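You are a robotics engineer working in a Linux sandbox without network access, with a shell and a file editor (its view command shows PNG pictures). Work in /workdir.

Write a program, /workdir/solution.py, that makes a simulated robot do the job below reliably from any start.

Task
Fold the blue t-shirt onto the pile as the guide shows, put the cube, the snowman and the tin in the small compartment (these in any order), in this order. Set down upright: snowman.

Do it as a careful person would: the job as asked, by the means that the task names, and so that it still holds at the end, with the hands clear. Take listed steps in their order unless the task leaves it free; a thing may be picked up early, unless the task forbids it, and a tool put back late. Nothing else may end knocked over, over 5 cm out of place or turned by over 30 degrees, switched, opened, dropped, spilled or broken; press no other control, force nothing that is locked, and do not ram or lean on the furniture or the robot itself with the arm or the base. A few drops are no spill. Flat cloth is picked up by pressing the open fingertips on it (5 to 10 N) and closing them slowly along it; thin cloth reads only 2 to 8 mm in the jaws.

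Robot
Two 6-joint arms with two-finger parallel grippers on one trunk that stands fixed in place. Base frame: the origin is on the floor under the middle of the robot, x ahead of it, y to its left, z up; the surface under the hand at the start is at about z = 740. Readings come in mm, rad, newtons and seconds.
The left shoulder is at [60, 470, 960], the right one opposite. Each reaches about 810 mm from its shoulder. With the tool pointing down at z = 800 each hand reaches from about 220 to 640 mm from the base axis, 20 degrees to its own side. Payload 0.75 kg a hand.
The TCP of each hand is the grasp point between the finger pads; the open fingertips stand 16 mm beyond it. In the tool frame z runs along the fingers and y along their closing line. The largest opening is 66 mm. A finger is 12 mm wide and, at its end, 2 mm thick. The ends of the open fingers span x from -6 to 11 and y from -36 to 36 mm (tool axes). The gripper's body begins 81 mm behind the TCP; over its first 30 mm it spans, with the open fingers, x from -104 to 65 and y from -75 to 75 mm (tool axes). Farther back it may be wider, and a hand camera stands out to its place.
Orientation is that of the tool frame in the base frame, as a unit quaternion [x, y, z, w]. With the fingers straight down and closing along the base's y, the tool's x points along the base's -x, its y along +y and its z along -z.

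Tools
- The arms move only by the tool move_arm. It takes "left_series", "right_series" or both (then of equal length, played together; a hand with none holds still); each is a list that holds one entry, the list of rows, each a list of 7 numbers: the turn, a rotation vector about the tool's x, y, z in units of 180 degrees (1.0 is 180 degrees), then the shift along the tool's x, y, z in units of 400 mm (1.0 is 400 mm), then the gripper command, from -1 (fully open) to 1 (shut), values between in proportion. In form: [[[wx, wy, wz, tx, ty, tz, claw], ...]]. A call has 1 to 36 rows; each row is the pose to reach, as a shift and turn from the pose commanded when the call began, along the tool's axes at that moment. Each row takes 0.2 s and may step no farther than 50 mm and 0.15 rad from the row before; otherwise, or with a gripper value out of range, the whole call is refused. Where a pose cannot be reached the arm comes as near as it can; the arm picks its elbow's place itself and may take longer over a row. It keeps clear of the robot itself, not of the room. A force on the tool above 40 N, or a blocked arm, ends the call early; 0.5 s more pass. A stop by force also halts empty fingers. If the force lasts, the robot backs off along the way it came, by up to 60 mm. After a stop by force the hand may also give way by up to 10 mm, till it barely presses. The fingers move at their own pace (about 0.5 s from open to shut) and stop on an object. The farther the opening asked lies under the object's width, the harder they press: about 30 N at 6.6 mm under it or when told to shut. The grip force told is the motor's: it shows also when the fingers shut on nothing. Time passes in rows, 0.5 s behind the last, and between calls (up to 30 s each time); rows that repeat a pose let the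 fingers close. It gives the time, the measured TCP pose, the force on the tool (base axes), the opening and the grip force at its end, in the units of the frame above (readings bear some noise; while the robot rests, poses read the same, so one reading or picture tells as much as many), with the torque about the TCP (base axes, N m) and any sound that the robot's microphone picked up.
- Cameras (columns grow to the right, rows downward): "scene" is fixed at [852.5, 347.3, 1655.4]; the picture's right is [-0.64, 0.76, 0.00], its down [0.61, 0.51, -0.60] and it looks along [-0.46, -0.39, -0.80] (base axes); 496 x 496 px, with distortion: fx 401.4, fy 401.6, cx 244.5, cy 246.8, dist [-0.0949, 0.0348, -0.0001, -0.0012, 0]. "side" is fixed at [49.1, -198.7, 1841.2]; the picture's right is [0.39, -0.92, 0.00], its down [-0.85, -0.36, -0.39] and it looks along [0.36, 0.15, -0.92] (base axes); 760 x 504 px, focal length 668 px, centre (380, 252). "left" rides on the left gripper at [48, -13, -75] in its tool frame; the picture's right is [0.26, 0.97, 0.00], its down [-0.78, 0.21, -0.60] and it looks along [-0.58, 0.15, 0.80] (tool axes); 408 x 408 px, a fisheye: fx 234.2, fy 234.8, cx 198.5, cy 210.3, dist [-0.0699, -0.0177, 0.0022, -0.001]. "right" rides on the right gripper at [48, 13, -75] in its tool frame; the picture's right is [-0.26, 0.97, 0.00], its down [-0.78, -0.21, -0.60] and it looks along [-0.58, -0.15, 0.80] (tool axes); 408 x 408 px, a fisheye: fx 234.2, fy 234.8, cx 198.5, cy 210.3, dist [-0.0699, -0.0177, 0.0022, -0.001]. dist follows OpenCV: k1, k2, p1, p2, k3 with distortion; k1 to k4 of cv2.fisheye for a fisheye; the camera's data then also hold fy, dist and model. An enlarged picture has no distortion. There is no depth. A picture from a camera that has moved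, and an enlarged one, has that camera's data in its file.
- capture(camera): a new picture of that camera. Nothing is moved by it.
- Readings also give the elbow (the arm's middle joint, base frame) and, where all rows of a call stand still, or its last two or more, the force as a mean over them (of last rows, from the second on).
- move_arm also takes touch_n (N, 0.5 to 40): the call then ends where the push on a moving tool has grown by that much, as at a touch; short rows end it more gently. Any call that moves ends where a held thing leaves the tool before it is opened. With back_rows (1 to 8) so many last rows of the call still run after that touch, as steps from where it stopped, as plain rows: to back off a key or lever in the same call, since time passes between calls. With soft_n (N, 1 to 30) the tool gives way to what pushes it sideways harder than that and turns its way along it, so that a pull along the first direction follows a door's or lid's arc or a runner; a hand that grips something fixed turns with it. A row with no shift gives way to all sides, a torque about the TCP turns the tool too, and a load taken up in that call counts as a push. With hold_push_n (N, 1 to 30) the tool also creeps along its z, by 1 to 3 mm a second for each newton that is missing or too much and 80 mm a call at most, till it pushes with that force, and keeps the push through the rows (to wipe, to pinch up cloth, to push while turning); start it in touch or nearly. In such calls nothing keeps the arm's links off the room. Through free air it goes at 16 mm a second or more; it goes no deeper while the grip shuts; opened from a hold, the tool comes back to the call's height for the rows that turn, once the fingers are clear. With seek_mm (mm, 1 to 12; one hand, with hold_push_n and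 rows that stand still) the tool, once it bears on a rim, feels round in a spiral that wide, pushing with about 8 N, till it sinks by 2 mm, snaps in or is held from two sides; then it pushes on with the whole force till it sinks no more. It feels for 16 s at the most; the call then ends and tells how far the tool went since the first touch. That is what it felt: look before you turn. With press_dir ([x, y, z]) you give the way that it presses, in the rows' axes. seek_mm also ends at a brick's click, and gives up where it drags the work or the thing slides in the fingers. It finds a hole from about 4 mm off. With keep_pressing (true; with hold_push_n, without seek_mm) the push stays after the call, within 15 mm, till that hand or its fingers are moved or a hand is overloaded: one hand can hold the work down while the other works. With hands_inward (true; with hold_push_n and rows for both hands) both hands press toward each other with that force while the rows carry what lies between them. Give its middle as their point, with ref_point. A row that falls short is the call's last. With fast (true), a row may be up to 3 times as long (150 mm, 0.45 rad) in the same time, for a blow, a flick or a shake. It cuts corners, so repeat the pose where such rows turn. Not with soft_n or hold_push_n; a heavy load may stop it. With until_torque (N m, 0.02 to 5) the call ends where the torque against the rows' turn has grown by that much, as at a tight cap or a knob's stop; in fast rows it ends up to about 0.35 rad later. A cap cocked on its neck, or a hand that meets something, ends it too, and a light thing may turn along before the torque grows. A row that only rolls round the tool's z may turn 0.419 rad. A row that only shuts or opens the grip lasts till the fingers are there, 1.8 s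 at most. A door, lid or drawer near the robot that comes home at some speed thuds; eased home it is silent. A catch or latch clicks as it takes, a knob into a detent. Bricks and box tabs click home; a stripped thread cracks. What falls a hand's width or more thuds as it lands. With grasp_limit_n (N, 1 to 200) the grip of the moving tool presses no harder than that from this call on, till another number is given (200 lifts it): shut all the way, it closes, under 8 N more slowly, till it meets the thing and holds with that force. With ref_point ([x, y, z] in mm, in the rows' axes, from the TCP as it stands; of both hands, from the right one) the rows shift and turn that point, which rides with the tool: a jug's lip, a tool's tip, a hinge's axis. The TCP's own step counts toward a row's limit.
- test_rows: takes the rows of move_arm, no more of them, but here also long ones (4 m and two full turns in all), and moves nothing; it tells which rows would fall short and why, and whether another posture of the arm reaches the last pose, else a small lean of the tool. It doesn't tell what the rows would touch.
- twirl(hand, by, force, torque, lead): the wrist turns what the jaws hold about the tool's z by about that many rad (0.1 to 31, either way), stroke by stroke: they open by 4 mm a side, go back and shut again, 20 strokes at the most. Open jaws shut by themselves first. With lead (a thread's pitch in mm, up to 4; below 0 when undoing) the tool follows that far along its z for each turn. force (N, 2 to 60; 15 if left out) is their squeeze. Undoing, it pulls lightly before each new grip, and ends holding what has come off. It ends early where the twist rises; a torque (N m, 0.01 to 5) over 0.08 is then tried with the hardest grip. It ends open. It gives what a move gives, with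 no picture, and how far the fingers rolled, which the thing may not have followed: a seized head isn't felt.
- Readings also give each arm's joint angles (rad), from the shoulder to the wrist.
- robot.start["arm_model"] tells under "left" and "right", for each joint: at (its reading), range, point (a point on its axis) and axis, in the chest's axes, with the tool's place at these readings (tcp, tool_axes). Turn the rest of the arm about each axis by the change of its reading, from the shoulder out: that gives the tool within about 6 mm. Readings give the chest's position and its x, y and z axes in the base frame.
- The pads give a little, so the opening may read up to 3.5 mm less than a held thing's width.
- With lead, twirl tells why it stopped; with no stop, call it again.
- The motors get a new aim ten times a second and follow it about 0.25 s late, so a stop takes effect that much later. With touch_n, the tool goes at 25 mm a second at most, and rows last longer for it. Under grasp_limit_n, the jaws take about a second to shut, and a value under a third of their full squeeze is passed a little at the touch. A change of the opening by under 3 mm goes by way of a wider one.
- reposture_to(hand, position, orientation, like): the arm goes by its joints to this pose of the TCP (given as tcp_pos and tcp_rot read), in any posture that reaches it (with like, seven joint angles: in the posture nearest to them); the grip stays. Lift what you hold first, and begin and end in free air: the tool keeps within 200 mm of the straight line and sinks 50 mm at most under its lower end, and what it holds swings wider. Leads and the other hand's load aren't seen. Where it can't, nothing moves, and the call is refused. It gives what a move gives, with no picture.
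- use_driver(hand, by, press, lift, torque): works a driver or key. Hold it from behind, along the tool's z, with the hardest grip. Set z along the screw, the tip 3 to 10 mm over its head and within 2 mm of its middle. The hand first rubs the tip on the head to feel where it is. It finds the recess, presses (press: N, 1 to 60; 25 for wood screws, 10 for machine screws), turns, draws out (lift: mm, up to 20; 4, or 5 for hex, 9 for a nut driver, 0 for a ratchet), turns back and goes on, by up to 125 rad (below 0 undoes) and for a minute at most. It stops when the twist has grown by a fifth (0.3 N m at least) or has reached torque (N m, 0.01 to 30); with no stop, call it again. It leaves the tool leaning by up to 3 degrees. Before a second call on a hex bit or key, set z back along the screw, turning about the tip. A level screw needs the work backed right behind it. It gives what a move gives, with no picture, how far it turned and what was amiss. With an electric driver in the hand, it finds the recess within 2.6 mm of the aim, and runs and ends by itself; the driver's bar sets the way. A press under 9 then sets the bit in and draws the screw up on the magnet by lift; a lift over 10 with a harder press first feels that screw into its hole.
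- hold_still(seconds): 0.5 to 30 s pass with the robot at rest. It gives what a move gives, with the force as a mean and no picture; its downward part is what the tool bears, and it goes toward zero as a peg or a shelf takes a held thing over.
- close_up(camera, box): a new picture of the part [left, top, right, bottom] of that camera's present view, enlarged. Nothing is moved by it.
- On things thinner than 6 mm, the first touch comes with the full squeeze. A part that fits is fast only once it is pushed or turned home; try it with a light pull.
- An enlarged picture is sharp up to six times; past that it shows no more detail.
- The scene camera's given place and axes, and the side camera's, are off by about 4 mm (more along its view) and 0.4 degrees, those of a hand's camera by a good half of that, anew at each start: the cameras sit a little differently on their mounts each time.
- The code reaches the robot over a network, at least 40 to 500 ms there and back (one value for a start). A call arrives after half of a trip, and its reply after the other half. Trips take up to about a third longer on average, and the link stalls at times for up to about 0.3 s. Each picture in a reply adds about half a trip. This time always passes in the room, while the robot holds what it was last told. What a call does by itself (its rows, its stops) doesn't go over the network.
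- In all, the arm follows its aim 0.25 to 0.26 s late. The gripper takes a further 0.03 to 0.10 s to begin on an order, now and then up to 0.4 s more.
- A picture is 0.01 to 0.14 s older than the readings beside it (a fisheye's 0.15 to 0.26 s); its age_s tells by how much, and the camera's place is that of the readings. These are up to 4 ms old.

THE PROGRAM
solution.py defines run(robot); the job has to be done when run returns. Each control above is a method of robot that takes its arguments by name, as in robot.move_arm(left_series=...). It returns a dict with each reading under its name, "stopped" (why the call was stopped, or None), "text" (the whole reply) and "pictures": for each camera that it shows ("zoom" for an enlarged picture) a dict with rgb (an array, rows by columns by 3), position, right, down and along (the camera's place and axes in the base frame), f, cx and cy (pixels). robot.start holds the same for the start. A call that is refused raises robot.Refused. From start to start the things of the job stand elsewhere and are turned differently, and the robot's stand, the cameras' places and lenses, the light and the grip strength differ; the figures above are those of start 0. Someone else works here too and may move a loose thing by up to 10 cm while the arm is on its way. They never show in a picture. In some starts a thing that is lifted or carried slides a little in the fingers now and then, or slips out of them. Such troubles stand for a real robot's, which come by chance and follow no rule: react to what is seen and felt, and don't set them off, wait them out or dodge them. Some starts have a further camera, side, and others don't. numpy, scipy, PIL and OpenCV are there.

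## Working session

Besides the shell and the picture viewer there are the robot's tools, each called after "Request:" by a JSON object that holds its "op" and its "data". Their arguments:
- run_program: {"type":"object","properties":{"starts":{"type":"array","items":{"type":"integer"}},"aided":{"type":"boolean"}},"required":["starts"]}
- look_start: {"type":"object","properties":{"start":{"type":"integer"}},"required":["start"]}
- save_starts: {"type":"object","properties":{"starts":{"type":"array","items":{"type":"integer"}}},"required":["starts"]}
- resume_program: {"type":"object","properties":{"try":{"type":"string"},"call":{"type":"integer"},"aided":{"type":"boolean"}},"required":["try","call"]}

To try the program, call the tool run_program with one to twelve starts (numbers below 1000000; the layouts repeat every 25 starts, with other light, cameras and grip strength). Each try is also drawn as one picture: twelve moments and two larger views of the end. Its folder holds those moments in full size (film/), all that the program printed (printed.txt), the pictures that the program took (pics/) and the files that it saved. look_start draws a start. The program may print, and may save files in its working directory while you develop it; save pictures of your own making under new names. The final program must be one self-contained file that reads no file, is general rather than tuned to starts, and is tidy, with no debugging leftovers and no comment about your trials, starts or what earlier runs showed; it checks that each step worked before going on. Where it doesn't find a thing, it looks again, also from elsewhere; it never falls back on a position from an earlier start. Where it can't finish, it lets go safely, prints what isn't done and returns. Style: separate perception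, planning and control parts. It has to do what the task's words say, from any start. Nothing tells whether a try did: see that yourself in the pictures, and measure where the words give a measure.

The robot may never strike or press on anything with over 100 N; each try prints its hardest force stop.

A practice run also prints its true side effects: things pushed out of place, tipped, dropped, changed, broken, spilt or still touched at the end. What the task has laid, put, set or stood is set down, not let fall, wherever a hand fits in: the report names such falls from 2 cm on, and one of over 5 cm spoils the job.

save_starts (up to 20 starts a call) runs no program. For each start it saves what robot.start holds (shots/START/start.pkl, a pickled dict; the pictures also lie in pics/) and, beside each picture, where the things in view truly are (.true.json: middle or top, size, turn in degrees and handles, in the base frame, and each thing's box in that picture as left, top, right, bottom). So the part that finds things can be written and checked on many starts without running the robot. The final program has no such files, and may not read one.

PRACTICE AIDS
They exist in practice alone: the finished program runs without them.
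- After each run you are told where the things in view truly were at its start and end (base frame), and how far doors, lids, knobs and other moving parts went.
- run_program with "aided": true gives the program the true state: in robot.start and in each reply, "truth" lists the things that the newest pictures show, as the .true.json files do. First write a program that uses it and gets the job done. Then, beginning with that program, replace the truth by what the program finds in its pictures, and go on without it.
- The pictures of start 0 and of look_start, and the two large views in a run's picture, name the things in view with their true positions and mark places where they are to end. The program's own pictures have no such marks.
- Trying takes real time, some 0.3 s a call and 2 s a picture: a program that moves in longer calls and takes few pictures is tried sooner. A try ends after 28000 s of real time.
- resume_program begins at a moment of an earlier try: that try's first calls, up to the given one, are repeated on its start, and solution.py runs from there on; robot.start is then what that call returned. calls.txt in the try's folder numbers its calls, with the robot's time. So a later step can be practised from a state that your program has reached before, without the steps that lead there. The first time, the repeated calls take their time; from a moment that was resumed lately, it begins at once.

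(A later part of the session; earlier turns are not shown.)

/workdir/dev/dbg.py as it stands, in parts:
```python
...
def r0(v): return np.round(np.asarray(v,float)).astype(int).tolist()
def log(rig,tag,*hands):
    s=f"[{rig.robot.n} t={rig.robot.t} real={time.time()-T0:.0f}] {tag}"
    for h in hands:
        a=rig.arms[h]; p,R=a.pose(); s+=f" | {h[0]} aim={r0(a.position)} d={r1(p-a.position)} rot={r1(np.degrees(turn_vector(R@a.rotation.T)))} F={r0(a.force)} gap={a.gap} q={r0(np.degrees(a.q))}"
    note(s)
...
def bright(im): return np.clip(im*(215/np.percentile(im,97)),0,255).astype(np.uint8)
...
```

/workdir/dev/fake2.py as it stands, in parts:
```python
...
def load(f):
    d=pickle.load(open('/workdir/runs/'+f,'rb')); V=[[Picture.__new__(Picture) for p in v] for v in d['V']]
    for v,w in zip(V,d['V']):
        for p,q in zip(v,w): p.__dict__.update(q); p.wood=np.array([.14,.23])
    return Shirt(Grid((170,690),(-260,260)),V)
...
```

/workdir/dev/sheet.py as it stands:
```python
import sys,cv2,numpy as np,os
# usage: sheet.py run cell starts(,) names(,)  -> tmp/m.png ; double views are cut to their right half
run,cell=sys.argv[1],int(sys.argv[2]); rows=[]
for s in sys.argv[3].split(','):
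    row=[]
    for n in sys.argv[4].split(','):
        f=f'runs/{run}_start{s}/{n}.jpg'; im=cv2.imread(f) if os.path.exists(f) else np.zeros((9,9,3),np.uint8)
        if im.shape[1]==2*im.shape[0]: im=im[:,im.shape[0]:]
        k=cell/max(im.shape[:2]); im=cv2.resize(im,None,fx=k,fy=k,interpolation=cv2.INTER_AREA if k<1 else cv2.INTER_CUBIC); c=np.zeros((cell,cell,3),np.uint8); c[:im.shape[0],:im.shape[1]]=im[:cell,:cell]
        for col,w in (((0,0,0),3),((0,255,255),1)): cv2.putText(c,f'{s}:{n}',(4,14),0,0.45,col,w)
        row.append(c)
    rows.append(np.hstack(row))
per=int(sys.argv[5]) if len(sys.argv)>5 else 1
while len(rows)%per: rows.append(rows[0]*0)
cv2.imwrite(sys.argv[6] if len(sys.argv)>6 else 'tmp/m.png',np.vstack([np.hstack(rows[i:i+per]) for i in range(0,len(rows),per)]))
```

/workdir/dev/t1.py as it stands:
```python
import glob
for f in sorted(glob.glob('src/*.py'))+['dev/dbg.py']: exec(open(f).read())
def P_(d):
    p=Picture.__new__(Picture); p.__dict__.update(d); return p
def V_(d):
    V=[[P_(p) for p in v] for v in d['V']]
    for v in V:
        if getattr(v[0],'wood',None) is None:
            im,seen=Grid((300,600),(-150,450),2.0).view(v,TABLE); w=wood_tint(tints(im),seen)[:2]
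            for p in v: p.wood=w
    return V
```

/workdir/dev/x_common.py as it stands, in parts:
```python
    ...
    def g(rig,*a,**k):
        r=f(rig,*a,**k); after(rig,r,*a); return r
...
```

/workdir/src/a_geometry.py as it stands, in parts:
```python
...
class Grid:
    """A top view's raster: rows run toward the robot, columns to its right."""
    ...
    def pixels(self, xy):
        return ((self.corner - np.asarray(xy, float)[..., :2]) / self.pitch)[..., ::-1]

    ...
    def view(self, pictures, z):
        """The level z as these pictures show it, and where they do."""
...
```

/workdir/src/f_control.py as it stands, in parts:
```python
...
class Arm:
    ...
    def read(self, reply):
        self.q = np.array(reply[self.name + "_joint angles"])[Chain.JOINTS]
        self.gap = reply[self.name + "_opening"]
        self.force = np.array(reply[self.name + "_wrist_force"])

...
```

Request:
{"op": "run_program", "data": {"starts": [3,28,53,78,20,45,70,95,22,47,72,97], "aided": true}}

```text
start 3: the program ran to its end; ended at 142 s after 87 calls; force stops 0; side effects: none; picture: runs/012_start3/film.png
truly, at the start (base frame, mm): blue baby t-shirt middle [404.0, -33.0, 760.0], its own corners (two of the hem, then the upper outer ends) [[361.0, -9.0, 741.0], [392.0, -15.0, 742.0], [343.0, 1.0, 743.0], [432.0, -88.0, 741.0]], the middle of its top edge [414.0, 36.0, 742.0], 28% lying open; cube middle [403.0, 265.0, 758.0], turned 93.0 degrees; small compartment top [555.0, -360.0, 744.0], turned -85.0 degrees; snowman middle [402.0, 355.0, 771.0], turned 91.0 degrees; tin middle [314.0, 231.0, 752.0], turned 147.0 degrees; folded teal baby t-shirt middle [393.0, -378.0, 774.0], turned -84.0 degrees; folded red baby t-shirt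 middle [403.0, -371.0, 754.0], turned -87.0 degrees; brown gift hamper middle [441.0, -369.0, 752.0], turned -85.0 degrees; folding guide middle [758.0, -106.0, 873.0], turned -98.0 degrees
truly, at the end (base frame, mm): blue baby t-shirt middle [497.0, -16.0, 750.0], its own corners (two of the hem, then the upper outer ends) [[418.0, -178.0, 744.0], [363.0, 74.0, 749.0], [504.0, 195.0, 746.0], [525.0, -193.0, 754.0]], the middle of its top edge [469.0, -15.0, 742.0], 54% lying open; cube middle [403.0, 265.0, 758.0], turned 93.0 degrees; small compartment top [555.0, -360.0, 744.0], turned -85.0 degrees; snowman middle [402.0, 355.0, 771.0], turned 91.0 degrees; tin middle [314.0, 231.0, 752.0], turned 147.0 degrees

start 28: the program ran to its end; ended at 85 s after 58 calls; force stops 0; side effects: gt tee is still touched; picture: runs/012_start28/film.png
truly, at the start (base frame, mm): blue baby t-shirt middle [404.0, -33.0, 760.0], its own corners (two of the hem, then the upper outer ends) [[361.0, -9.0, 741.0], [392.0, -15.0, 742.0], [343.0, 1.0, 743.0], [432.0, -88.0, 741.0]], the middle of its top edge [414.0, 36.0, 742.0], 28% lying open; cube middle [403.0, 265.0, 758.0], turned 93.0 degrees; small compartment top [555.0, -360.0, 744.0], turned -85.0 degrees; snowman middle [402.0, 355.0, 771.0], turned 91.0 degrees; tin middle [314.0, 231.0, 752.0], turned 147.0 degrees; folded teal baby t-shirt middle [393.0, -378.0, 774.0], turned -84.0 degrees; folded red baby t-shirt middle [403.0, -371.0, 754.0], turned -87.0 degrees; brown gift hamper middle [441.0, -369.0, 752.0], turned -85.0 degrees; folding guide middle [758.0, -106.0, 873.0], turned -98.0 degrees
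truly, at the end (base frame, mm): blue baby t-shirt middle [451.0, 20.0, 744.0], its own corners (two of the hem, then the upper outer ends) [[290.0, -122.0, 747.0], [266.0, 133.0, 747.0], [518.0, 230.0, 745.0], [525.0, -164.0, 741.0]], the middle of its top edge [602.0, 32.0, 742.0], 96% lying open; cube middle [403.0, 265.0, 758.0], turned 93.0 degrees; small compartment top [555.0, -360.0, 744.0], turned -85.0 degrees; snowman middle [402.0, 355.0, 771.0], turned 91.0 degrees; tin middle [304.0, 236.0, 752.0], turned 148.0 degrees; folding guide middle [758.0, -106.0, 873.0], turned -98.0 degrees

start 53: the program ran to its end; ended at 121 s after 92 calls; force stops 0; side effects: none; picture: runs/012_start53/film.png
truly, at the start (base frame, mm): blue baby t-shirt middle [404.0, -33.0, 760.0], its own corners (two of the hem, then the upper outer ends) [[361.0, -9.0, 741.0], [392.0, -15.0, 742.0], [343.0, 1.0, 743.0], [432.0, -88.0, 741.0]], the middle of its top edge [414.0, 36.0, 742.0], 28% lying open; cube middle [403.0, 265.0, 758.0], turned 93.0 degrees; small compartment top [555.0, -360.0, 744.0], turned -85.0 degrees; snowman middle [402.0, 355.0, 771.0], turned 91.0 degrees; tin middle [314.0, 231.0, 752.0], turned 147.0 degrees; folded teal baby t-shirt middle [393.0, -378.0, 774.0], turned -84.0 degrees; folded red baby t-shirt middle [403.0, -371.0, 754.0], turned -87.0 degrees; brown gift hamper middle [441.0, -369.0, 752.0], turned -85.0 degrees
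truly, at the end (base frame, mm): blue baby t-shirt middle [499.0, -21.0, 750.0], its own corners (two of the hem, then the upper outer ends) [[416.0, -179.0, 748.0], [363.0, 69.0, 749.0], [504.0, 194.0, 743.0], [537.0, -196.0, 753.0]], the middle of its top edge [470.0, -16.0, 742.0], 57% lying open; cube middle [403.0, 265.0, 758.0], turned 93.0 degrees; small compartment top [555.0, -360.0, 744.0], turned -85.0 degrees; snowman middle [402.0, 355.0, 771.0], turned 91.0 degrees; tin middle [322.0, 242.0, 752.0], turned 160.0 degrees; folded teal baby t-shirt middle [393.0, -378.0, 774.0], turned -84.0 degrees

start 78: the program ran to its end; ended at 302 s after 160 calls; force stops 0; side effects: none; picture: runs/012_start78/film.png
truly, at the start (base frame, mm): blue baby t-shirt middle [404.0, -33.0, 760.0], its own corners (two of the hem, then the upper outer ends) [[361.0, -9.0, 741.0], [392.0, -15.0, 742.0], [343.0, 1.0, 743.0], [432.0, -88.0, 741.0]], the middle of its top edge [414.0, 36.0, 742.0], 28% lying open; cube middle [403.0, 265.0, 758.0], turned 93.0 degrees; small compartment top [555.0, -360.0, 744.0], turned -85.0 degrees; snowman middle [402.0, 355.0, 771.0], turned 91.0 degrees; tin middle [314.0, 231.0, 752.0], turned 147.0 degrees; folded teal baby t-shirt middle [393.0, -378.0, 774.0], turned -84.0 degrees; folded red baby t-shirt middle [403.0, -371.0, 754.0], turned -87.0 degrees; brown gift hamper middle [441.0, -369.0, 752.0], turned -85.0 degrees
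truly, at the end (base frame, mm): blue baby t-shirt middle [380.0, 11.0, 746.0], its own corners (two of the hem, then the upper outer ends) [[525.0, -128.0, 748.0], [551.0, 128.0, 746.0], [297.0, 216.0, 743.0], [299.0, -186.0, 741.0]], the middle of its top edge [367.0, 13.0, 742.0], 74% lying open; cube middle [403.0, 265.0, 758.0], turned 93.0 degrees; small compartment top [555.0, -360.0, 744.0], turned -85.0 degrees; snowman middle [402.0, 355.0, 771.0], turned 91.0 degrees; tin middle [326.0, 259.0, 752.0], turned 162.0 degrees

start 20: the program ran to its end; ended at 128 s after 77 calls; force stops 0; side effects: none; picture: runs/012_start20/film.png
truly, at the start (base frame, mm): blue baby t-shirt middle [393.0, -76.0, 760.0], its own corners (two of the hem, then the upper outer ends) [[347.0, -58.0, 741.0], [379.0, -59.0, 742.0], [329.0, -50.0, 743.0], [428.0, -127.0, 741.0]], the middle of its top edge [395.0, -6.0, 742.0], 28% lying open; cube middle [380.0, 339.0, 758.0], turned -122.0 degrees; small compartment top [647.0, -418.0, 744.0], turned -94.0 degrees; snowman middle [547.0, 331.0, 771.0], turned 51.0 degrees; tin middle [518.0, 245.0, 752.0], turned -132.0 degrees; folded teal baby t-shirt middle [484.0, -412.0, 774.0], turned -93.0 degrees; folded red baby t-shirt middle [493.0, -412.0, 754.0], turned -96.0 degrees; brown gift hamper middle [533.0, -410.0, 752.0], turned -94.0 degrees; folding guide middle [750.0, 15.0, 873.0], turned -93.0 degrees
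truly, at the end (base frame, mm): blue baby t-shirt middle [436.0, 9.0, 747.0], its own corners (two of the hem, then the upper outer ends) [[273.0, -39.0, 760.0], [270.0, 19.0, 758.0], [511.0, -7.0, 756.0], [517.0, 45.0, 769.0]], the middle of its top edge [588.0, 23.0, 742.0], 52% lying open; cube middle [380.0, 339.0, 758.0], turned -122.0 degrees; small compartment top [647.0, -418.0, 744.0], turned -94.0 degrees; snowman middle [547.0, 331.0, 771.0], turned 51.0 degrees; tin middle [542.0, 245.0, 752.0], turned -140.0 degrees; folding guide middle [750.0, 15.0, 873.0], turned -93.0 degrees; folded teal baby t-shirt middle [484.0, -412.0, 774.0], turned -93.0 degrees; folded red baby t-shirt middle [493.0, -412.0, 754.0], turned -96.0 degrees

start 45: the program ran to its end; ended at 33 s after 21 calls; force stops 0; side effects: gt tee is still touched; picture: runs/012_start45/film.png
truly, at the start (base frame, mm): blue baby t-shirt middle [393.0, -76.0, 760.0], its own corners (two of the hem, then the upper outer ends) [[347.0, -58.0, 741.0], [379.0, -59.0, 742.0], [329.0, -50.0, 743.0], [428.0, -127.0, 741.0]], the middle of its top edge [395.0, -6.0, 742.0], 28% lying open; cube middle [380.0, 339.0, 758.0], turned -122.0 degrees; small compartment top [647.0, -418.0, 744.0], turned -94.0 degrees; snowman middle [547.0, 331.0, 771.0], turned 51.0 degrees; tin middle [518.0, 245.0, 752.0], turned -132.0 degrees; folded teal baby t-shirt middle [484.0, -412.0, 774.0], turned -93.0 degrees; folded red baby t-shirt middle [493.0, -412.0, 754.0], turned -96.0 degrees
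truly, at the end (base frame, mm): blue baby t-shirt middle [415.0, -175.0, 819.0], its own corners (two of the hem, then the upper outer ends) [[445.0, -271.0, 772.0], [401.0, -111.0, 742.0], [376.0, -20.0, 745.0], [395.0, -245.0, 926.0]], the middle of its top edge [467.0, -182.0, 790.0], 23% lying open; cube middle [380.0, 339.0, 758.0], turned -122.0 degrees; small compartment top [647.0, -418.0, 744.0], turned -94.0 degrees; snowman middle [547.0, 331.0, 771.0], turned 51.0 degrees; tin middle [518.0, 245.0, 752.0], turned -132.0 degrees; folded teal baby t-shirt middle [484.0, -412.0, 774.0], turned -93.0 degrees; folded red baby t-shirt middle [493.0, -412.0, 754.0], turned -96.0 degrees; brown gift hamper middle [533.0, -410.0, 752.0], turned -94.0 degrees; folding guide middle [750.0, 15.0, 873.0], turned -93.0 degrees

start 70: the program ran to its end; ended at 125 s after 92 calls; force stops 0; side effects: none; picture: runs/012_start70/film.png
truly, at the start (base frame, mm): blue baby t-shirt middle [393.0, -76.0, 760.0], its own corners (two of the hem, then the upper outer ends) [[347.0, -58.0, 741.0], [379.0, -59.0, 742.0], [329.0, -50.0, 743.0], [428.0, -127.0, 741.0]], the middle of its top edge [395.0, -6.0, 742.0], 28% lying open; cube middle [380.0, 339.0, 758.0], turned -122.0 degrees; small compartment top [646.0, -419.0, 744.0], turned -94.0 degrees; snowman middle [547.0, 331.0, 771.0], turned 51.0 degrees; tin middle [518.0, 245.0, 752.0], turned -132.0 degrees
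truly, at the end (base frame, mm): blue baby t-shirt middle [492.0, 1.0, 747.0], its own corners (two of the hem, then the upper outer ends) [[368.0, -130.0, 744.0], [367.0, 128.0, 745.0], [502.0, 201.0, 745.0], [554.0, -200.0, 742.0]], the middle of its top edge [467.0, -9.0, 742.0], 63% lying open; cube middle [380.0, 339.0, 758.0], turned -122.0 degrees; small compartment top [646.0, -419.0, 744.0], turned -94.0 degrees; snowman middle [547.0, 331.0, 771.0], turned 51.0 degrees; tin middle [518.0, 245.0, 752.0], turned -132.0 degrees

start 95: the program ran to its end; ended at 225 s after 160 calls; force stops 1, the hardest at 42 N; side effects: gt tee is still touched; picture: runs/012_start95/film.png
truly, at the start (base frame, mm): blue baby t-shirt middle [393.0, -76.0, 760.0], its own corners (two of the hem, then the upper outer ends) [[347.0, -58.0, 741.0], [379.0, -59.0, 742.0], [329.0, -50.0, 743.0], [428.0, -127.0, 741.0]], the middle of its top edge [395.0, -6.0, 742.0], 28% lying open; cube middle [380.0, 339.0, 758.0], turned -122.0 degrees; small compartment top [646.0, -419.0, 744.0], turned -94.0 degrees; snowman middle [547.0, 331.0, 771.0], turned 51.0 degrees; tin middle [518.0, 245.0, 752.0], turned -132.0 degrees; folded teal baby t-shirt middle [484.0, -412.0, 774.0], turned -93.0 degrees; folding guide middle [750.0, 15.0, 873.0], turned -93.0 degrees
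truly, at the end (base frame, mm): blue baby t-shirt middle [446.0, -21.0, 745.0], its own corners (two of the hem, then the upper outer ends) [[270.0, -121.0, 742.0], [292.0, 40.0, 755.0], [513.0, -13.0, 760.0], [506.0, -200.0, 741.0]], the middle of its top edge [600.0, -13.0, 742.0], 76% lying open; cube middle [380.0, 339.0, 758.0], turned -122.0 degrees; small compartment top [646.0, -419.0, 744.0], turned -94.0 degrees; snowman middle [547.0, 331.0, 771.0], turned 51.0 degrees; tin middle [518.0, 245.0, 752.0], turned -132.0 degrees; folded red baby t-shirt middle [492.0, -412.0, 754.0], turned -96.0 degrees; folded teal baby t-shirt middle [484.0, -412.0, 774.0], turned -93.0 degrees; brown gift hamper middle [533.0, -410.0, 752.0], turned -94.0 degrees

start 22: the program ran to its end; ended at 145 s after 94 calls; force stops 0; side effects: none; picture: runs/012_start22/film.png
truly, at the start (base frame, mm): blue baby t-shirt middle [345.0, -30.0, 760.0], its own corners (two of the hem, then the upper outer ends) [[296.0, -26.0, 741.0], [327.0, -18.0, 742.0], [276.0, -24.0, 743.0], [393.0, -69.0, 741.0]], the middle of its top edge [326.0, 37.0, 742.0], 28% lying open; cube middle [456.0, 418.0, 758.0], turned -3.0 degrees; small compartment top [563.0, -358.0, 744.0], turned -75.0 degrees; snowman middle [324.0, 251.0, 771.0], turned 14.0 degrees; tin middle [450.0, 270.0, 752.0], turned 132.0 degrees
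truly, at the end (base frame, mm): blue baby t-shirt middle [478.0, 0.0, 747.0], its own corners (two of the hem, then the upper outer ends) [[352.0, -112.0, 742.0], [360.0, 138.0, 747.0], [486.0, 191.0, 741.0], [545.0, -207.0, 748.0]], the middle of its top edge [451.0, -17.0, 742.0], 62% lying open; cube middle [456.0, 418.0, 758.0], turned -3.0 degrees; small compartment top [563.0, -358.0, 744.0], turned -75.0 degrees; snowman middle [376.0, 258.0, 771.0], turned 19.0 degrees; tin middle [450.0, 270.0, 752.0], turned 132.0 degrees

start 47: the program ran to its end; ended at 149 s after 91 calls; force stops 0; side effects: none; picture: runs/012_start47/film.png
truly, at the start (base frame, mm): blue baby t-shirt middle [345.0, -30.0, 760.0], its own corners (two of the hem, then the upper outer ends) [[296.0, -26.0, 741.0], [327.0, -18.0, 742.0], [276.0, -24.0, 743.0], [393.0, -68.0, 741.0]], the middle of its top edge [326.0, 37.0, 742.0], 28% lying open; cube middle [456.0, 418.0, 758.0], turned -3.0 degrees; small compartment top [563.0, -358.0, 744.0], turned -75.0 degrees; snowman middle [324.0, 251.0, 771.0], turned 14.0 degrees; tin middle [450.0, 270.0, 752.0], turned 132.0 degrees; folded teal baby t-shirt middle [408.0, -406.0, 774.0], turned -74.0 degrees; folded red baby t-shirt middle [415.0, -394.0, 754.0], turned -76.0 degrees; brown gift hamper middle [453.0, -388.0, 752.0], turned -75.0 degrees
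truly, at the end (base frame, mm): blue baby t-shirt middle [479.0, 32.0, 748.0], its own corners (two of the hem, then the upper outer ends) [[346.0, -82.0, 742.0], [359.0, 163.0, 747.0], [492.0, 226.0, 745.0], [535.0, -173.0, 741.0]], the middle of its top edge [455.0, 25.0, 742.0], 61% lying open; cube middle [456.0, 418.0, 758.0], turned -3.0 degrees; small compartment top [563.0, -358.0, 744.0], turned -75.0 degrees; snowman middle [324.0, 251.0, 771.0], turned 14.0 degrees; tin middle [450.0, 270.0, 752.0], turned 132.0 degrees

start 72: the program ran to its end; ended at 195 s after 101 calls; force stops 0; side effects: none; picture: runs/012_start72/film.png
truly, at the start (base frame, mm): blue baby t-shirt middle [345.0, -30.0, 760.0], its own corners (two of the hem, then the upper outer ends) [[296.0, -26.0, 741.0], [327.0, -18.0, 742.0], [276.0, -24.0, 743.0], [393.0, -69.0, 741.0]], the middle of its top edge [326.0, 37.0, 742.0], 28% lying open; cube middle [456.0, 418.0, 758.0], turned -3.0 degrees; small compartment top [563.0, -358.0, 744.0], turned -75.0 degrees; snowman middle [324.0, 251.0, 771.0], turned 14.0 degrees; tin middle [450.0, 270.0, 752.0], turned 132.0 degrees; folded teal baby t-shirt middle [408.0, -406.0, 774.0], turned -74.0 degrees; folded red baby t-shirt middle [415.0, -394.0, 754.0], turned -76.0 degrees; brown gift hamper middle [453.0, -388.0, 752.0], turned -75.0 degrees
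truly, at the end (base frame, mm): blue baby t-shirt middle [358.0, -10.0, 745.0], its own corners (two of the hem, then the upper outer ends) [[277.0, -226.0, 744.0], [419.0, -36.0, 742.0], [275.0, 201.0, 748.0], [519.0, -116.0, 747.0]], the middle of its top edge [451.0, 89.0, 742.0], 70% lying open; cube middle [456.0, 418.0, 758.0], turned -3.0 degrees; small compartment top [563.0, -358.0, 744.0], turned -75.0 degrees; snowman middle [324.0, 251.0, 771.0], turned 14.0 degrees; tin middle [450.0, 270.0, 752.0], turned 132.0 degrees

start 97: the program ran to its end; ended at 204 s after 155 calls; force stops 0; side effects: none; picture: runs/012_start97/film.png
truly, at the start (base frame, mm): blue baby t-shirt middle [345.0, -30.0, 760.0], its own corners (two of the hem, then the upper outer ends) [[296.0, -26.0, 741.0], [327.0, -18.0, 742.0], [276.0, -24.0, 743.0], [393.0, -68.0, 741.0]], the middle of its top edge [326.0, 37.0, 742.0], 28% lying open; cube middle [456.0, 418.0, 758.0], turned -3.0 degrees; small compartment top [563.0, -358.0, 744.0], turned -75.0 degrees; snowman middle [324.0, 251.0, 771.0], turned 14.0 degrees; tin middle [450.0, 270.0, 752.0], turned 132.0 degrees
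truly, at the end (base frame, mm): blue baby t-shirt middle [485.0, 4.0, 747.0], its own corners (two of the hem, then the upper outer ends) [[353.0, -114.0, 742.0], [361.0, 135.0, 747.0], [482.0, 196.0, 741.0], [564.0, -192.0, 741.0]], the middle of its top edge [461.0, -16.0, 742.0], 61% lying open; cube middle [456.0, 418.0, 758.0], turned -3.0 degrees; small compartment top [563.0, -358.0, 744.0], turned -75.0 degrees; snowman middle [324.0, 251.0, 771.0], turned 14.0 degrees; tin middle [450.0, 270.0, 752.0], turned 132.0 degrees
```

```bash
cd /workdir; python3 dev/sheet.py 012 200 3,28,53,78,20,45,70,95,22,47,72,97 top1,top2,top3,top4 2; for s in 3 28 45 95 20; do echo == $s; cut -c1-200 runs/012_start$s/log.txt | grep -v '^\[.*\(stretch\|hang\)' | sed 's/ rot=\[[^]]*\]//g; s/ q=\[[^]]*\]//g; s/ real=[0-9]*//' | tail -14 | cut -c1-170; done
```

```text
== 3
hem False False False
[19 t=20.9] pinch True yaw82/lean0 | r aim=[444, -127, 742] d=[-0.2, -2.1, -1.4] F=[1, 1, 9] gap=2.2
[26 t=40.4] pinch True yaw-102/lean15 | l aim=[432, -21, 744] d=[-0.8, 3.7, -3.5] F=[2, -2, 9] gap=3.0
[38 t=55.9] top1 area=60354 hem=[[489, -182, 742], [534, 67, 750]] sl=[[301, 177, 747], [335, -160, 741]] neck=[408, -1, 746] open=0.65 top=766.0
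hem [531, -55, 170, 254, 226] [1437, 2261] False
[40 t=63.0] pinch True yaw80/lean0 yaw-100/lean0 | r aim=[354, -169, 742] d=[6.2, -3.1, 1.8] F=[5, 4, 2] gap=2.6 | l aim=[350, 122, 742] d=[
[55 t=80.2] top2 area=69200 hem=[[316, -78, 752], [365, 168, 749]] sl=[[507, 206, 747], [531, -146, 741]] neck=[592, 15, 742] open=0.75 top=770.0
hem [347, 49, 350, 247, 279] [2052, 3303] False
[57 t=87.5] pinch True yaw-100/lean0 yaw80/lean0 | l aim=[549, 140, 742] d=[-0.9, -0.9, 0.6] F=[-9, 5, 7] gap=5.5 | r aim=[530, -134, 742] d=[-
[71 t=113.0] top3 area=57196 hem=[[380, -137, 749], [366, 118, 742]] sl=[[578, 206, 751], [504, -184, 750]] neck=[478, 26, 742] open=0.62 top=775.0
hem [378, -7, 7, 244, 221] [2192, 4202] False
[73 t=120.3] pinch True yaw-83/lean5 yaw97/lean0 | l aim=[567, 151, 743] d=[-2.7, -2.6, 1.2] F=[-9, 5, 7] gap=2.6 | r aim=[519, -127, 742] d=[
[87 t=141.1] top4 area=51261 hem=[[418, -178, 744], [363, 74, 749]] sl=[[504, 195, 746], [525, -193, 754]] neck=[469, -15, 742] open=0.54 top=775.0
hem [402, -46, 7, 255, 176] [5967, 1130] False
== 28
    pinch(rig,grips); steps={}
    ~~~~~^^^^^^^^^^^
  File "solution.py", line 1136, in g
    r=f(rig,*a,**k); after(rig,r,*a); return r
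  File "solution.py", line 979, in pinch
    rig.move(False, **steps)
    ~~~~~~~~^^^^^^^^^^^^^^^^
  File "solution.py", line 842, in move
    rows = rows[self.play(rows[:self.CALL_ROWS]):]
                ~~~~~~~~~^^^^^^^^^^^^^^^^^^^^^^^
  File "solution.py", line 923, in play
    raise Halted(f"the {lost[0].name} hand lost its hold" if lost else stopped or short.group(0))
<run_path>.Halted: right hand out of reach, approached as far as the arm can: row 2 (row 2: joint 2 at its end (1 is at the shoulder); short by 11.0 mm and 0.0 rad)

== 45
edge 238.0
[16 t=12.8] top0 area=25129 hem=[[347, -58, 741], [379, -59, 742]] sl=[[329, -50, 743], [428, -127, 741]] neck=[395, -6, 742] open=0.28 top=795.0
hem False False False
[19 t=24.0] pinch True yaw92/lean0 | r aim=[431, -160, 742] d=[-0.1, -5.5, -4.5] F=[2, 2, 8] gap=1.0
HALT the right hand lost its hold
== 95
    pinch(rig,grips); steps={}
    ~~~~~^^^^^^^^^^^
  File "solution.py", line 1136, in g
    r=f(rig,*a,**k); after(rig,r,*a); return r
  File "solution.py", line 979, in pinch
    rig.move(False, **steps)
    ~~~~~~~~^^^^^^^^^^^^^^^^
  File "solution.py", line 842, in move
    rows = rows[self.play(rows[:self.CALL_ROWS]):]
                ~~~~~~~~~^^^^^^^^^^^^^^^^^^^^^^^
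  File "solution.py", line 923, in play
    raise Halted(f"the {lost[0].name} hand lost its hold" if lost else stopped or short.group(0))
<run_path>.Halted: stopped in row 8 (right hand): the force on the tool passed its limit at 42 N (the readings are from after the stop); the commanded pose is now the mea

== 20
    side_fold(rig,s,F,-1,variant,5); s=top(rig,'side2',c); s.set_frame(F); note('sides',[r0(np.nan_to_num(s.across(u))) for u in range(15,310,40)])
                                       ~~~^^^^^^^^^^^^^^^
  File "solution.py", line 1141, in top
    V=look_down(rig,np.array(c,float),rad,height); g=Grid.around(c,rad,1.0)
  File "solution.py", line 1073, in look_down
    rig.move(**{hand: Step(*pose, OPEN) for hand, pose in poses.items()})
    ~~~~~~~~^^^^^^^^^^^^^^^^^^^^^^^^^^^^^^^^^^^^^^^^^^^^^^^^^^^^^^^^^^^^^
  File "solution.py", line 842, in move
    rows = rows[self.play(rows[:self.CALL_ROWS]):]
                ~~~~~~~~~^^^^^^^^^^^^^^^^^^^^^^^
  File "solution.py", line 923, in play
    raise Halted(f"the {lost[0].name} hand lost its hold" if lost else stopped or short.group(0))
<run_path>.Halted: left hand out of reach, approached as far as the arm can: row 3 (row 3: the arm would meet the other arm; short by 19.0 mm and 0.017 rad)
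```

View /workdir/tmp/m.png

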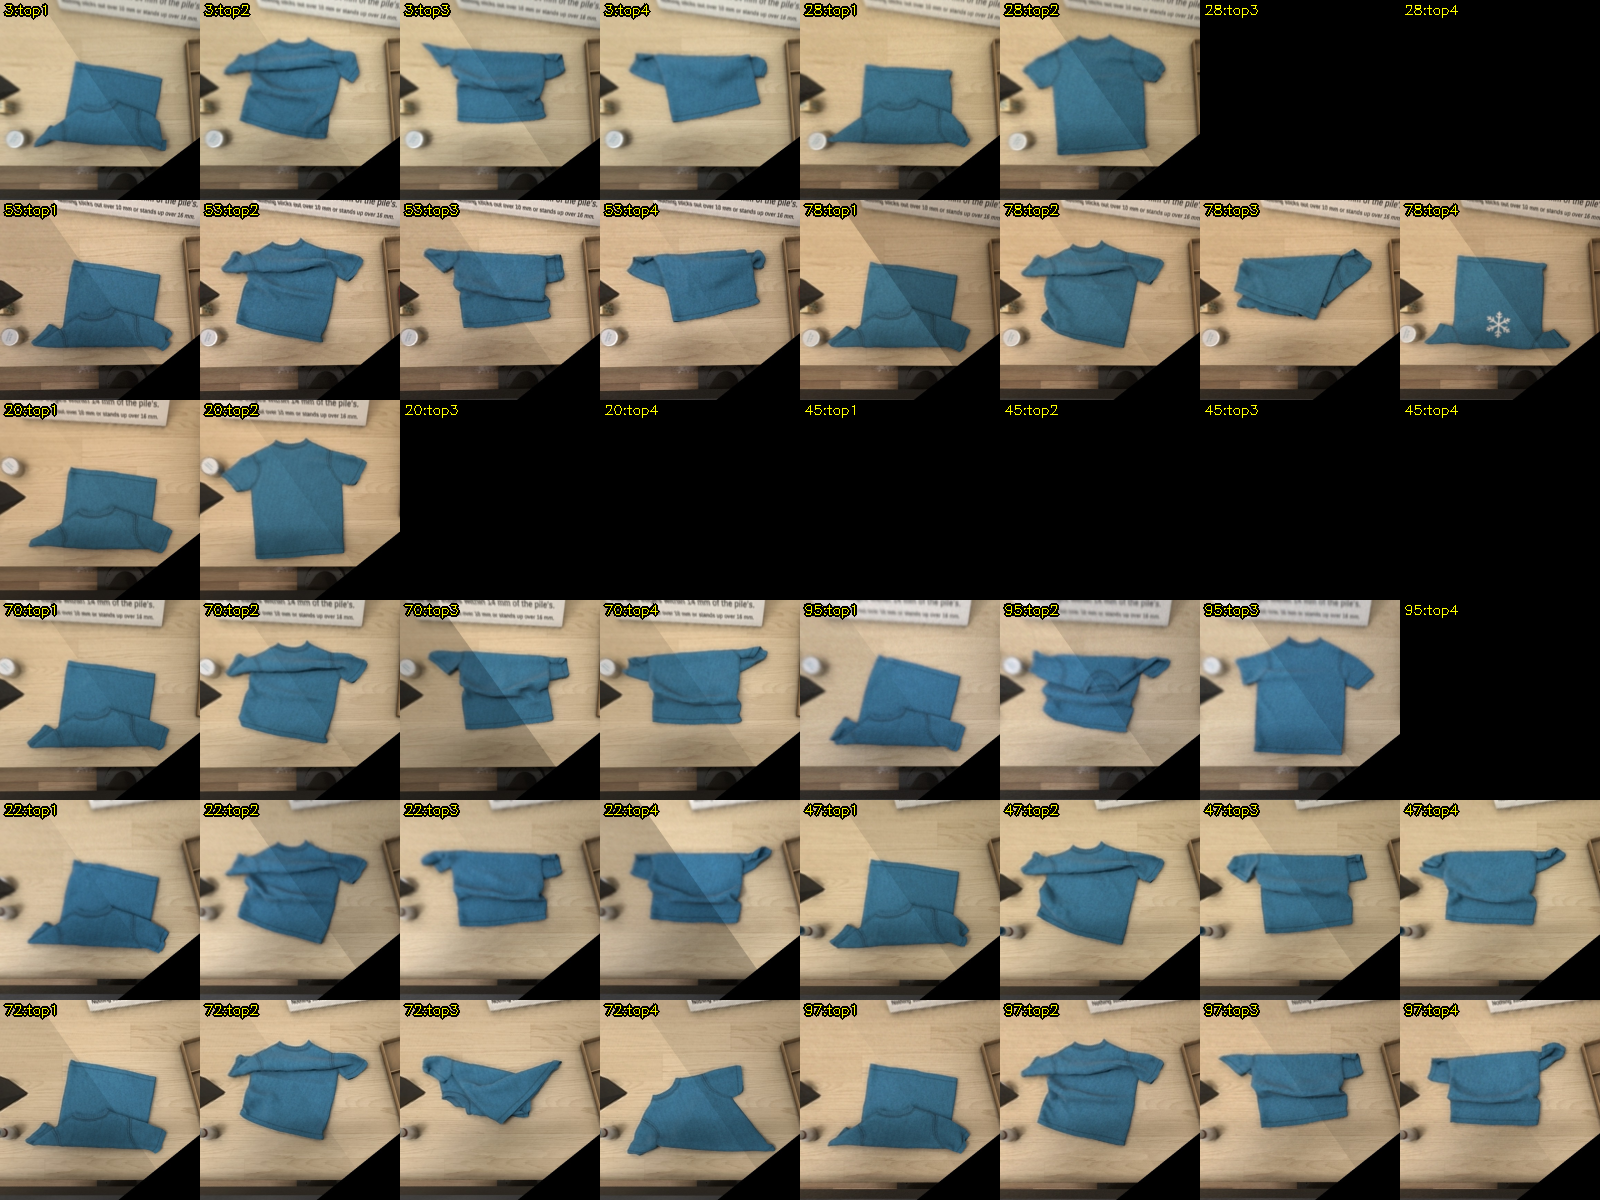

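```bash
cd /workdir; cat > dev/v5.py <<'E'
exec(open('dev/t1.py').read())
import re
ims=[]
for s in (28,20,53,70,47):
    d=pickle.load(open(f'runs/012_start{s}/top1.pkl','rb')); V=V_(d); g=Grid((230,440),(-240,240),0.6); im=bright(g.view(V[0],744)[0])
    l=[x for x in open(f'runs/012_start{s}/log.txt') if 'pinch True' in x][2]
    for m in re.findall(r'aim=\[(\d+), (-?\d+)',l): cv2.circle(im,tuple(r0(g.pixels([float(m[0]),float(m[1])]))),5,(255,0,0),1)
    h=[cv2.resize(cv2.imread(f'runs/012_start{s}/{n}.jpg')[...,::-1],(350,350)) for n in ('g1_hang_scene','top2')]
    ims.append(np.hstack([im]+h)[::1]); print(s,[x for x in open(f'runs/012_start{s}/log.txt') if 'hang' in x or 'stretch' in x][1:3])
cv2.imwrite('tmp/m.png',cv2.resize(np.vstack(ims)[...,::-1],None,fx=0.85,fy=0.85,interpolation=cv2.INTER_AREA))
E
python3 dev/v5.py; python3 dev/sheet.py 012 400 20,95 fold1_scene,side1,fold-1_scene 1 tmp/n.png; grep -h "pinch\|folded\|sides" runs/012_start{20,95}/log.txt | tail -14| cut -c1-250
```

```text
28 ['[45 t=68.8 real=481] stretch 313\n', '[47 t=68.8 real=485] hang hem=[[278, -106, 840], [263, 130, 827]] sl=[[254, 228, 1068], [267, -169, 1071]] neck=[293, 28, 1111] open=0.18 top=1121.0\n']
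20 ['[47 t=75.7 real=472] stretch 325\n', '[49 t=75.7 real=477] hang hem=[[266, -119, 840], [265, 115, 824]] sl=[[267, 224, 1051], [251, -192, 1095]] neck=[292, 27, 1107] open=0.18 top=1118.0\n']
53 ['[47 t=66.1 real=574] stretch 328\n', '[49 t=66.1 real=581] hang hem=[[276, -78, 858], [275, 163, 897]] sl=[[265, 216, 1059], [257, -201, 1098]] neck=[287, 19, 1127] open=0.18 top=1138.0\n']
70 ['[46 t=65.6 real=475] stretch 329\n', '[48 t=65.6 real=479] hang hem=[[277, -87, 861], [269, 155, 892]] sl=[[255, 212, 1056], [258, -204, 1108]] neck=[291, 16, 1124] open=0.19 top=1132.0\n']
47 ['[46 t=80.6 real=555] stretch 334\n', '[48 t=80.6 real=563] hang hem=[[266, -54, 852], [263, 185, 896]] sl=[[246, 233, 1056], [235, -180, 1092]] neck=[278, 41, 1108] open=0.19 top=1115.0\n']
[72 t=117.5 real=672] folded | r aim=[511, 26, 757] d=[3.2, 1.7, 2.2] rot=[0.4, -0.6, -0.2] F=[-8, -9, 2] gap=3.7 q=[49, 64, 42, -4, 48, 47] | l aim=[283, -63, 750] d=[-1.6, 1.0, -1.1] rot=[0.0, -0.1, -0.2] F=[-1, 3, 3] gap=3.0 q=[72, 51, 68, -14, 49
    side_fold(rig,s,F,-1,variant,5); s=top(rig,'side2',c); s.set_frame(F); note('sides',[r0(np.nan_to_num(s.across(u))) for u in range(15,310,40)])
[84 t=111.2 real=231] pinch True yaw93/lean0 | r aim=[427, -177, 742] d=[-1.7, -0.9, 0.1] rot=[0.1, 0.0, 0.1] F=[-1, -1, 10] gap=8.2 q=[41, 41, 89, -4, 49, -51]
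[90 t=133.5 real=436] pinch True yaw-102/lean5 | l aim=[381, -29, 743] d=[-1.1, -0.6, 2.5] rot=[0.1, -0.1, -0.4] F=[0, 1, 10] gap=6.5 q=[56, 61, 48, 3, 66, -42]
[105 t=154.6 real=563] pinch True yaw72/lean0 yaw-108/lean0 | r aim=[339, -150, 742] d=[2.5, -0.6, 2.5] rot=[0.3, 0.0, -0.8] F=[4, 3, 1] gap=4.6 q=[50, 35, 101, -3, 43, -19] | l aim=[342, 146, 742] d=[3.0, 0.8, 2.8] rot=[-0.0, -0.3, 0.6] F=[6, -3, 2]
[123 t=176.8 real=699] pinch True yaw-97/lean0 yaw83/lean0 | l aim=[511, 167, 742] d=[-0.9, -2.2, 2.3] rot=[0.2, -0.1, -0.2] F=[-7, 3, 8] gap=3.0 q=[34, 52, 66, 0, 61, -58] | r aim=[526, -126, 742] d=[-0.6, 4.1, 4.0] rot=[0.0, 0.1, 0.2] F=[-9, -6, 10
[141 t=199.3 real=813] pinch True yaw-3/lean20 | l aim=[301, 111, 742] d=[3.2, 0.9, 1.7] rot=[-0.2, 0.1, 0.5] F=[-2, 6, 9] gap=2.5 q=[49, 30, 116, 36, 22, 20]
[142 t=201.5 real=829] folded | l aim=[299, 56, 750] d=[1.8, 0.3, 1.9] rot=[-0.3, -0.1, 0.5] F=[-2, 4, 3] gap=2.5 q=[54, 33, 106, 27, 26, 34]
[147 t=209.6 real=869] pinch True yaw-3/lean20 | l aim=[533, 157, 742] d=[3.5, 2.3, 3.0] rot=[0.4, -0.6, 0.1] F=[-6, 5, 8] gap=4.2 q=[26, 51, 70, 23, 51, 16]
[148 t=212.4 real=891] folded | l aim=[525, -10, 752] d=[0.2, -1.7, 1.9] rot=[-0.2, -0.3, 0.3] F=[1, -1, 3] gap=4.2 q=[41, 62, 49, 23, 45, 29]
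sides [[-125, 78], [-129, 84], [-128, 83], [-127, 83], [-125, 78], [-187, 74], [-191, 72], [-135, 65]]
    side_fold(rig,s,F,-1,variant,5); s=top(rig,'side2',c); s.set_frame(F); note('sides',[r0(np.nan_to_num(s.across(u))) for u in range(15,310,40)])
    pinch(rig,grips); steps={}
  File "solution.py", line 979, in pinch
```

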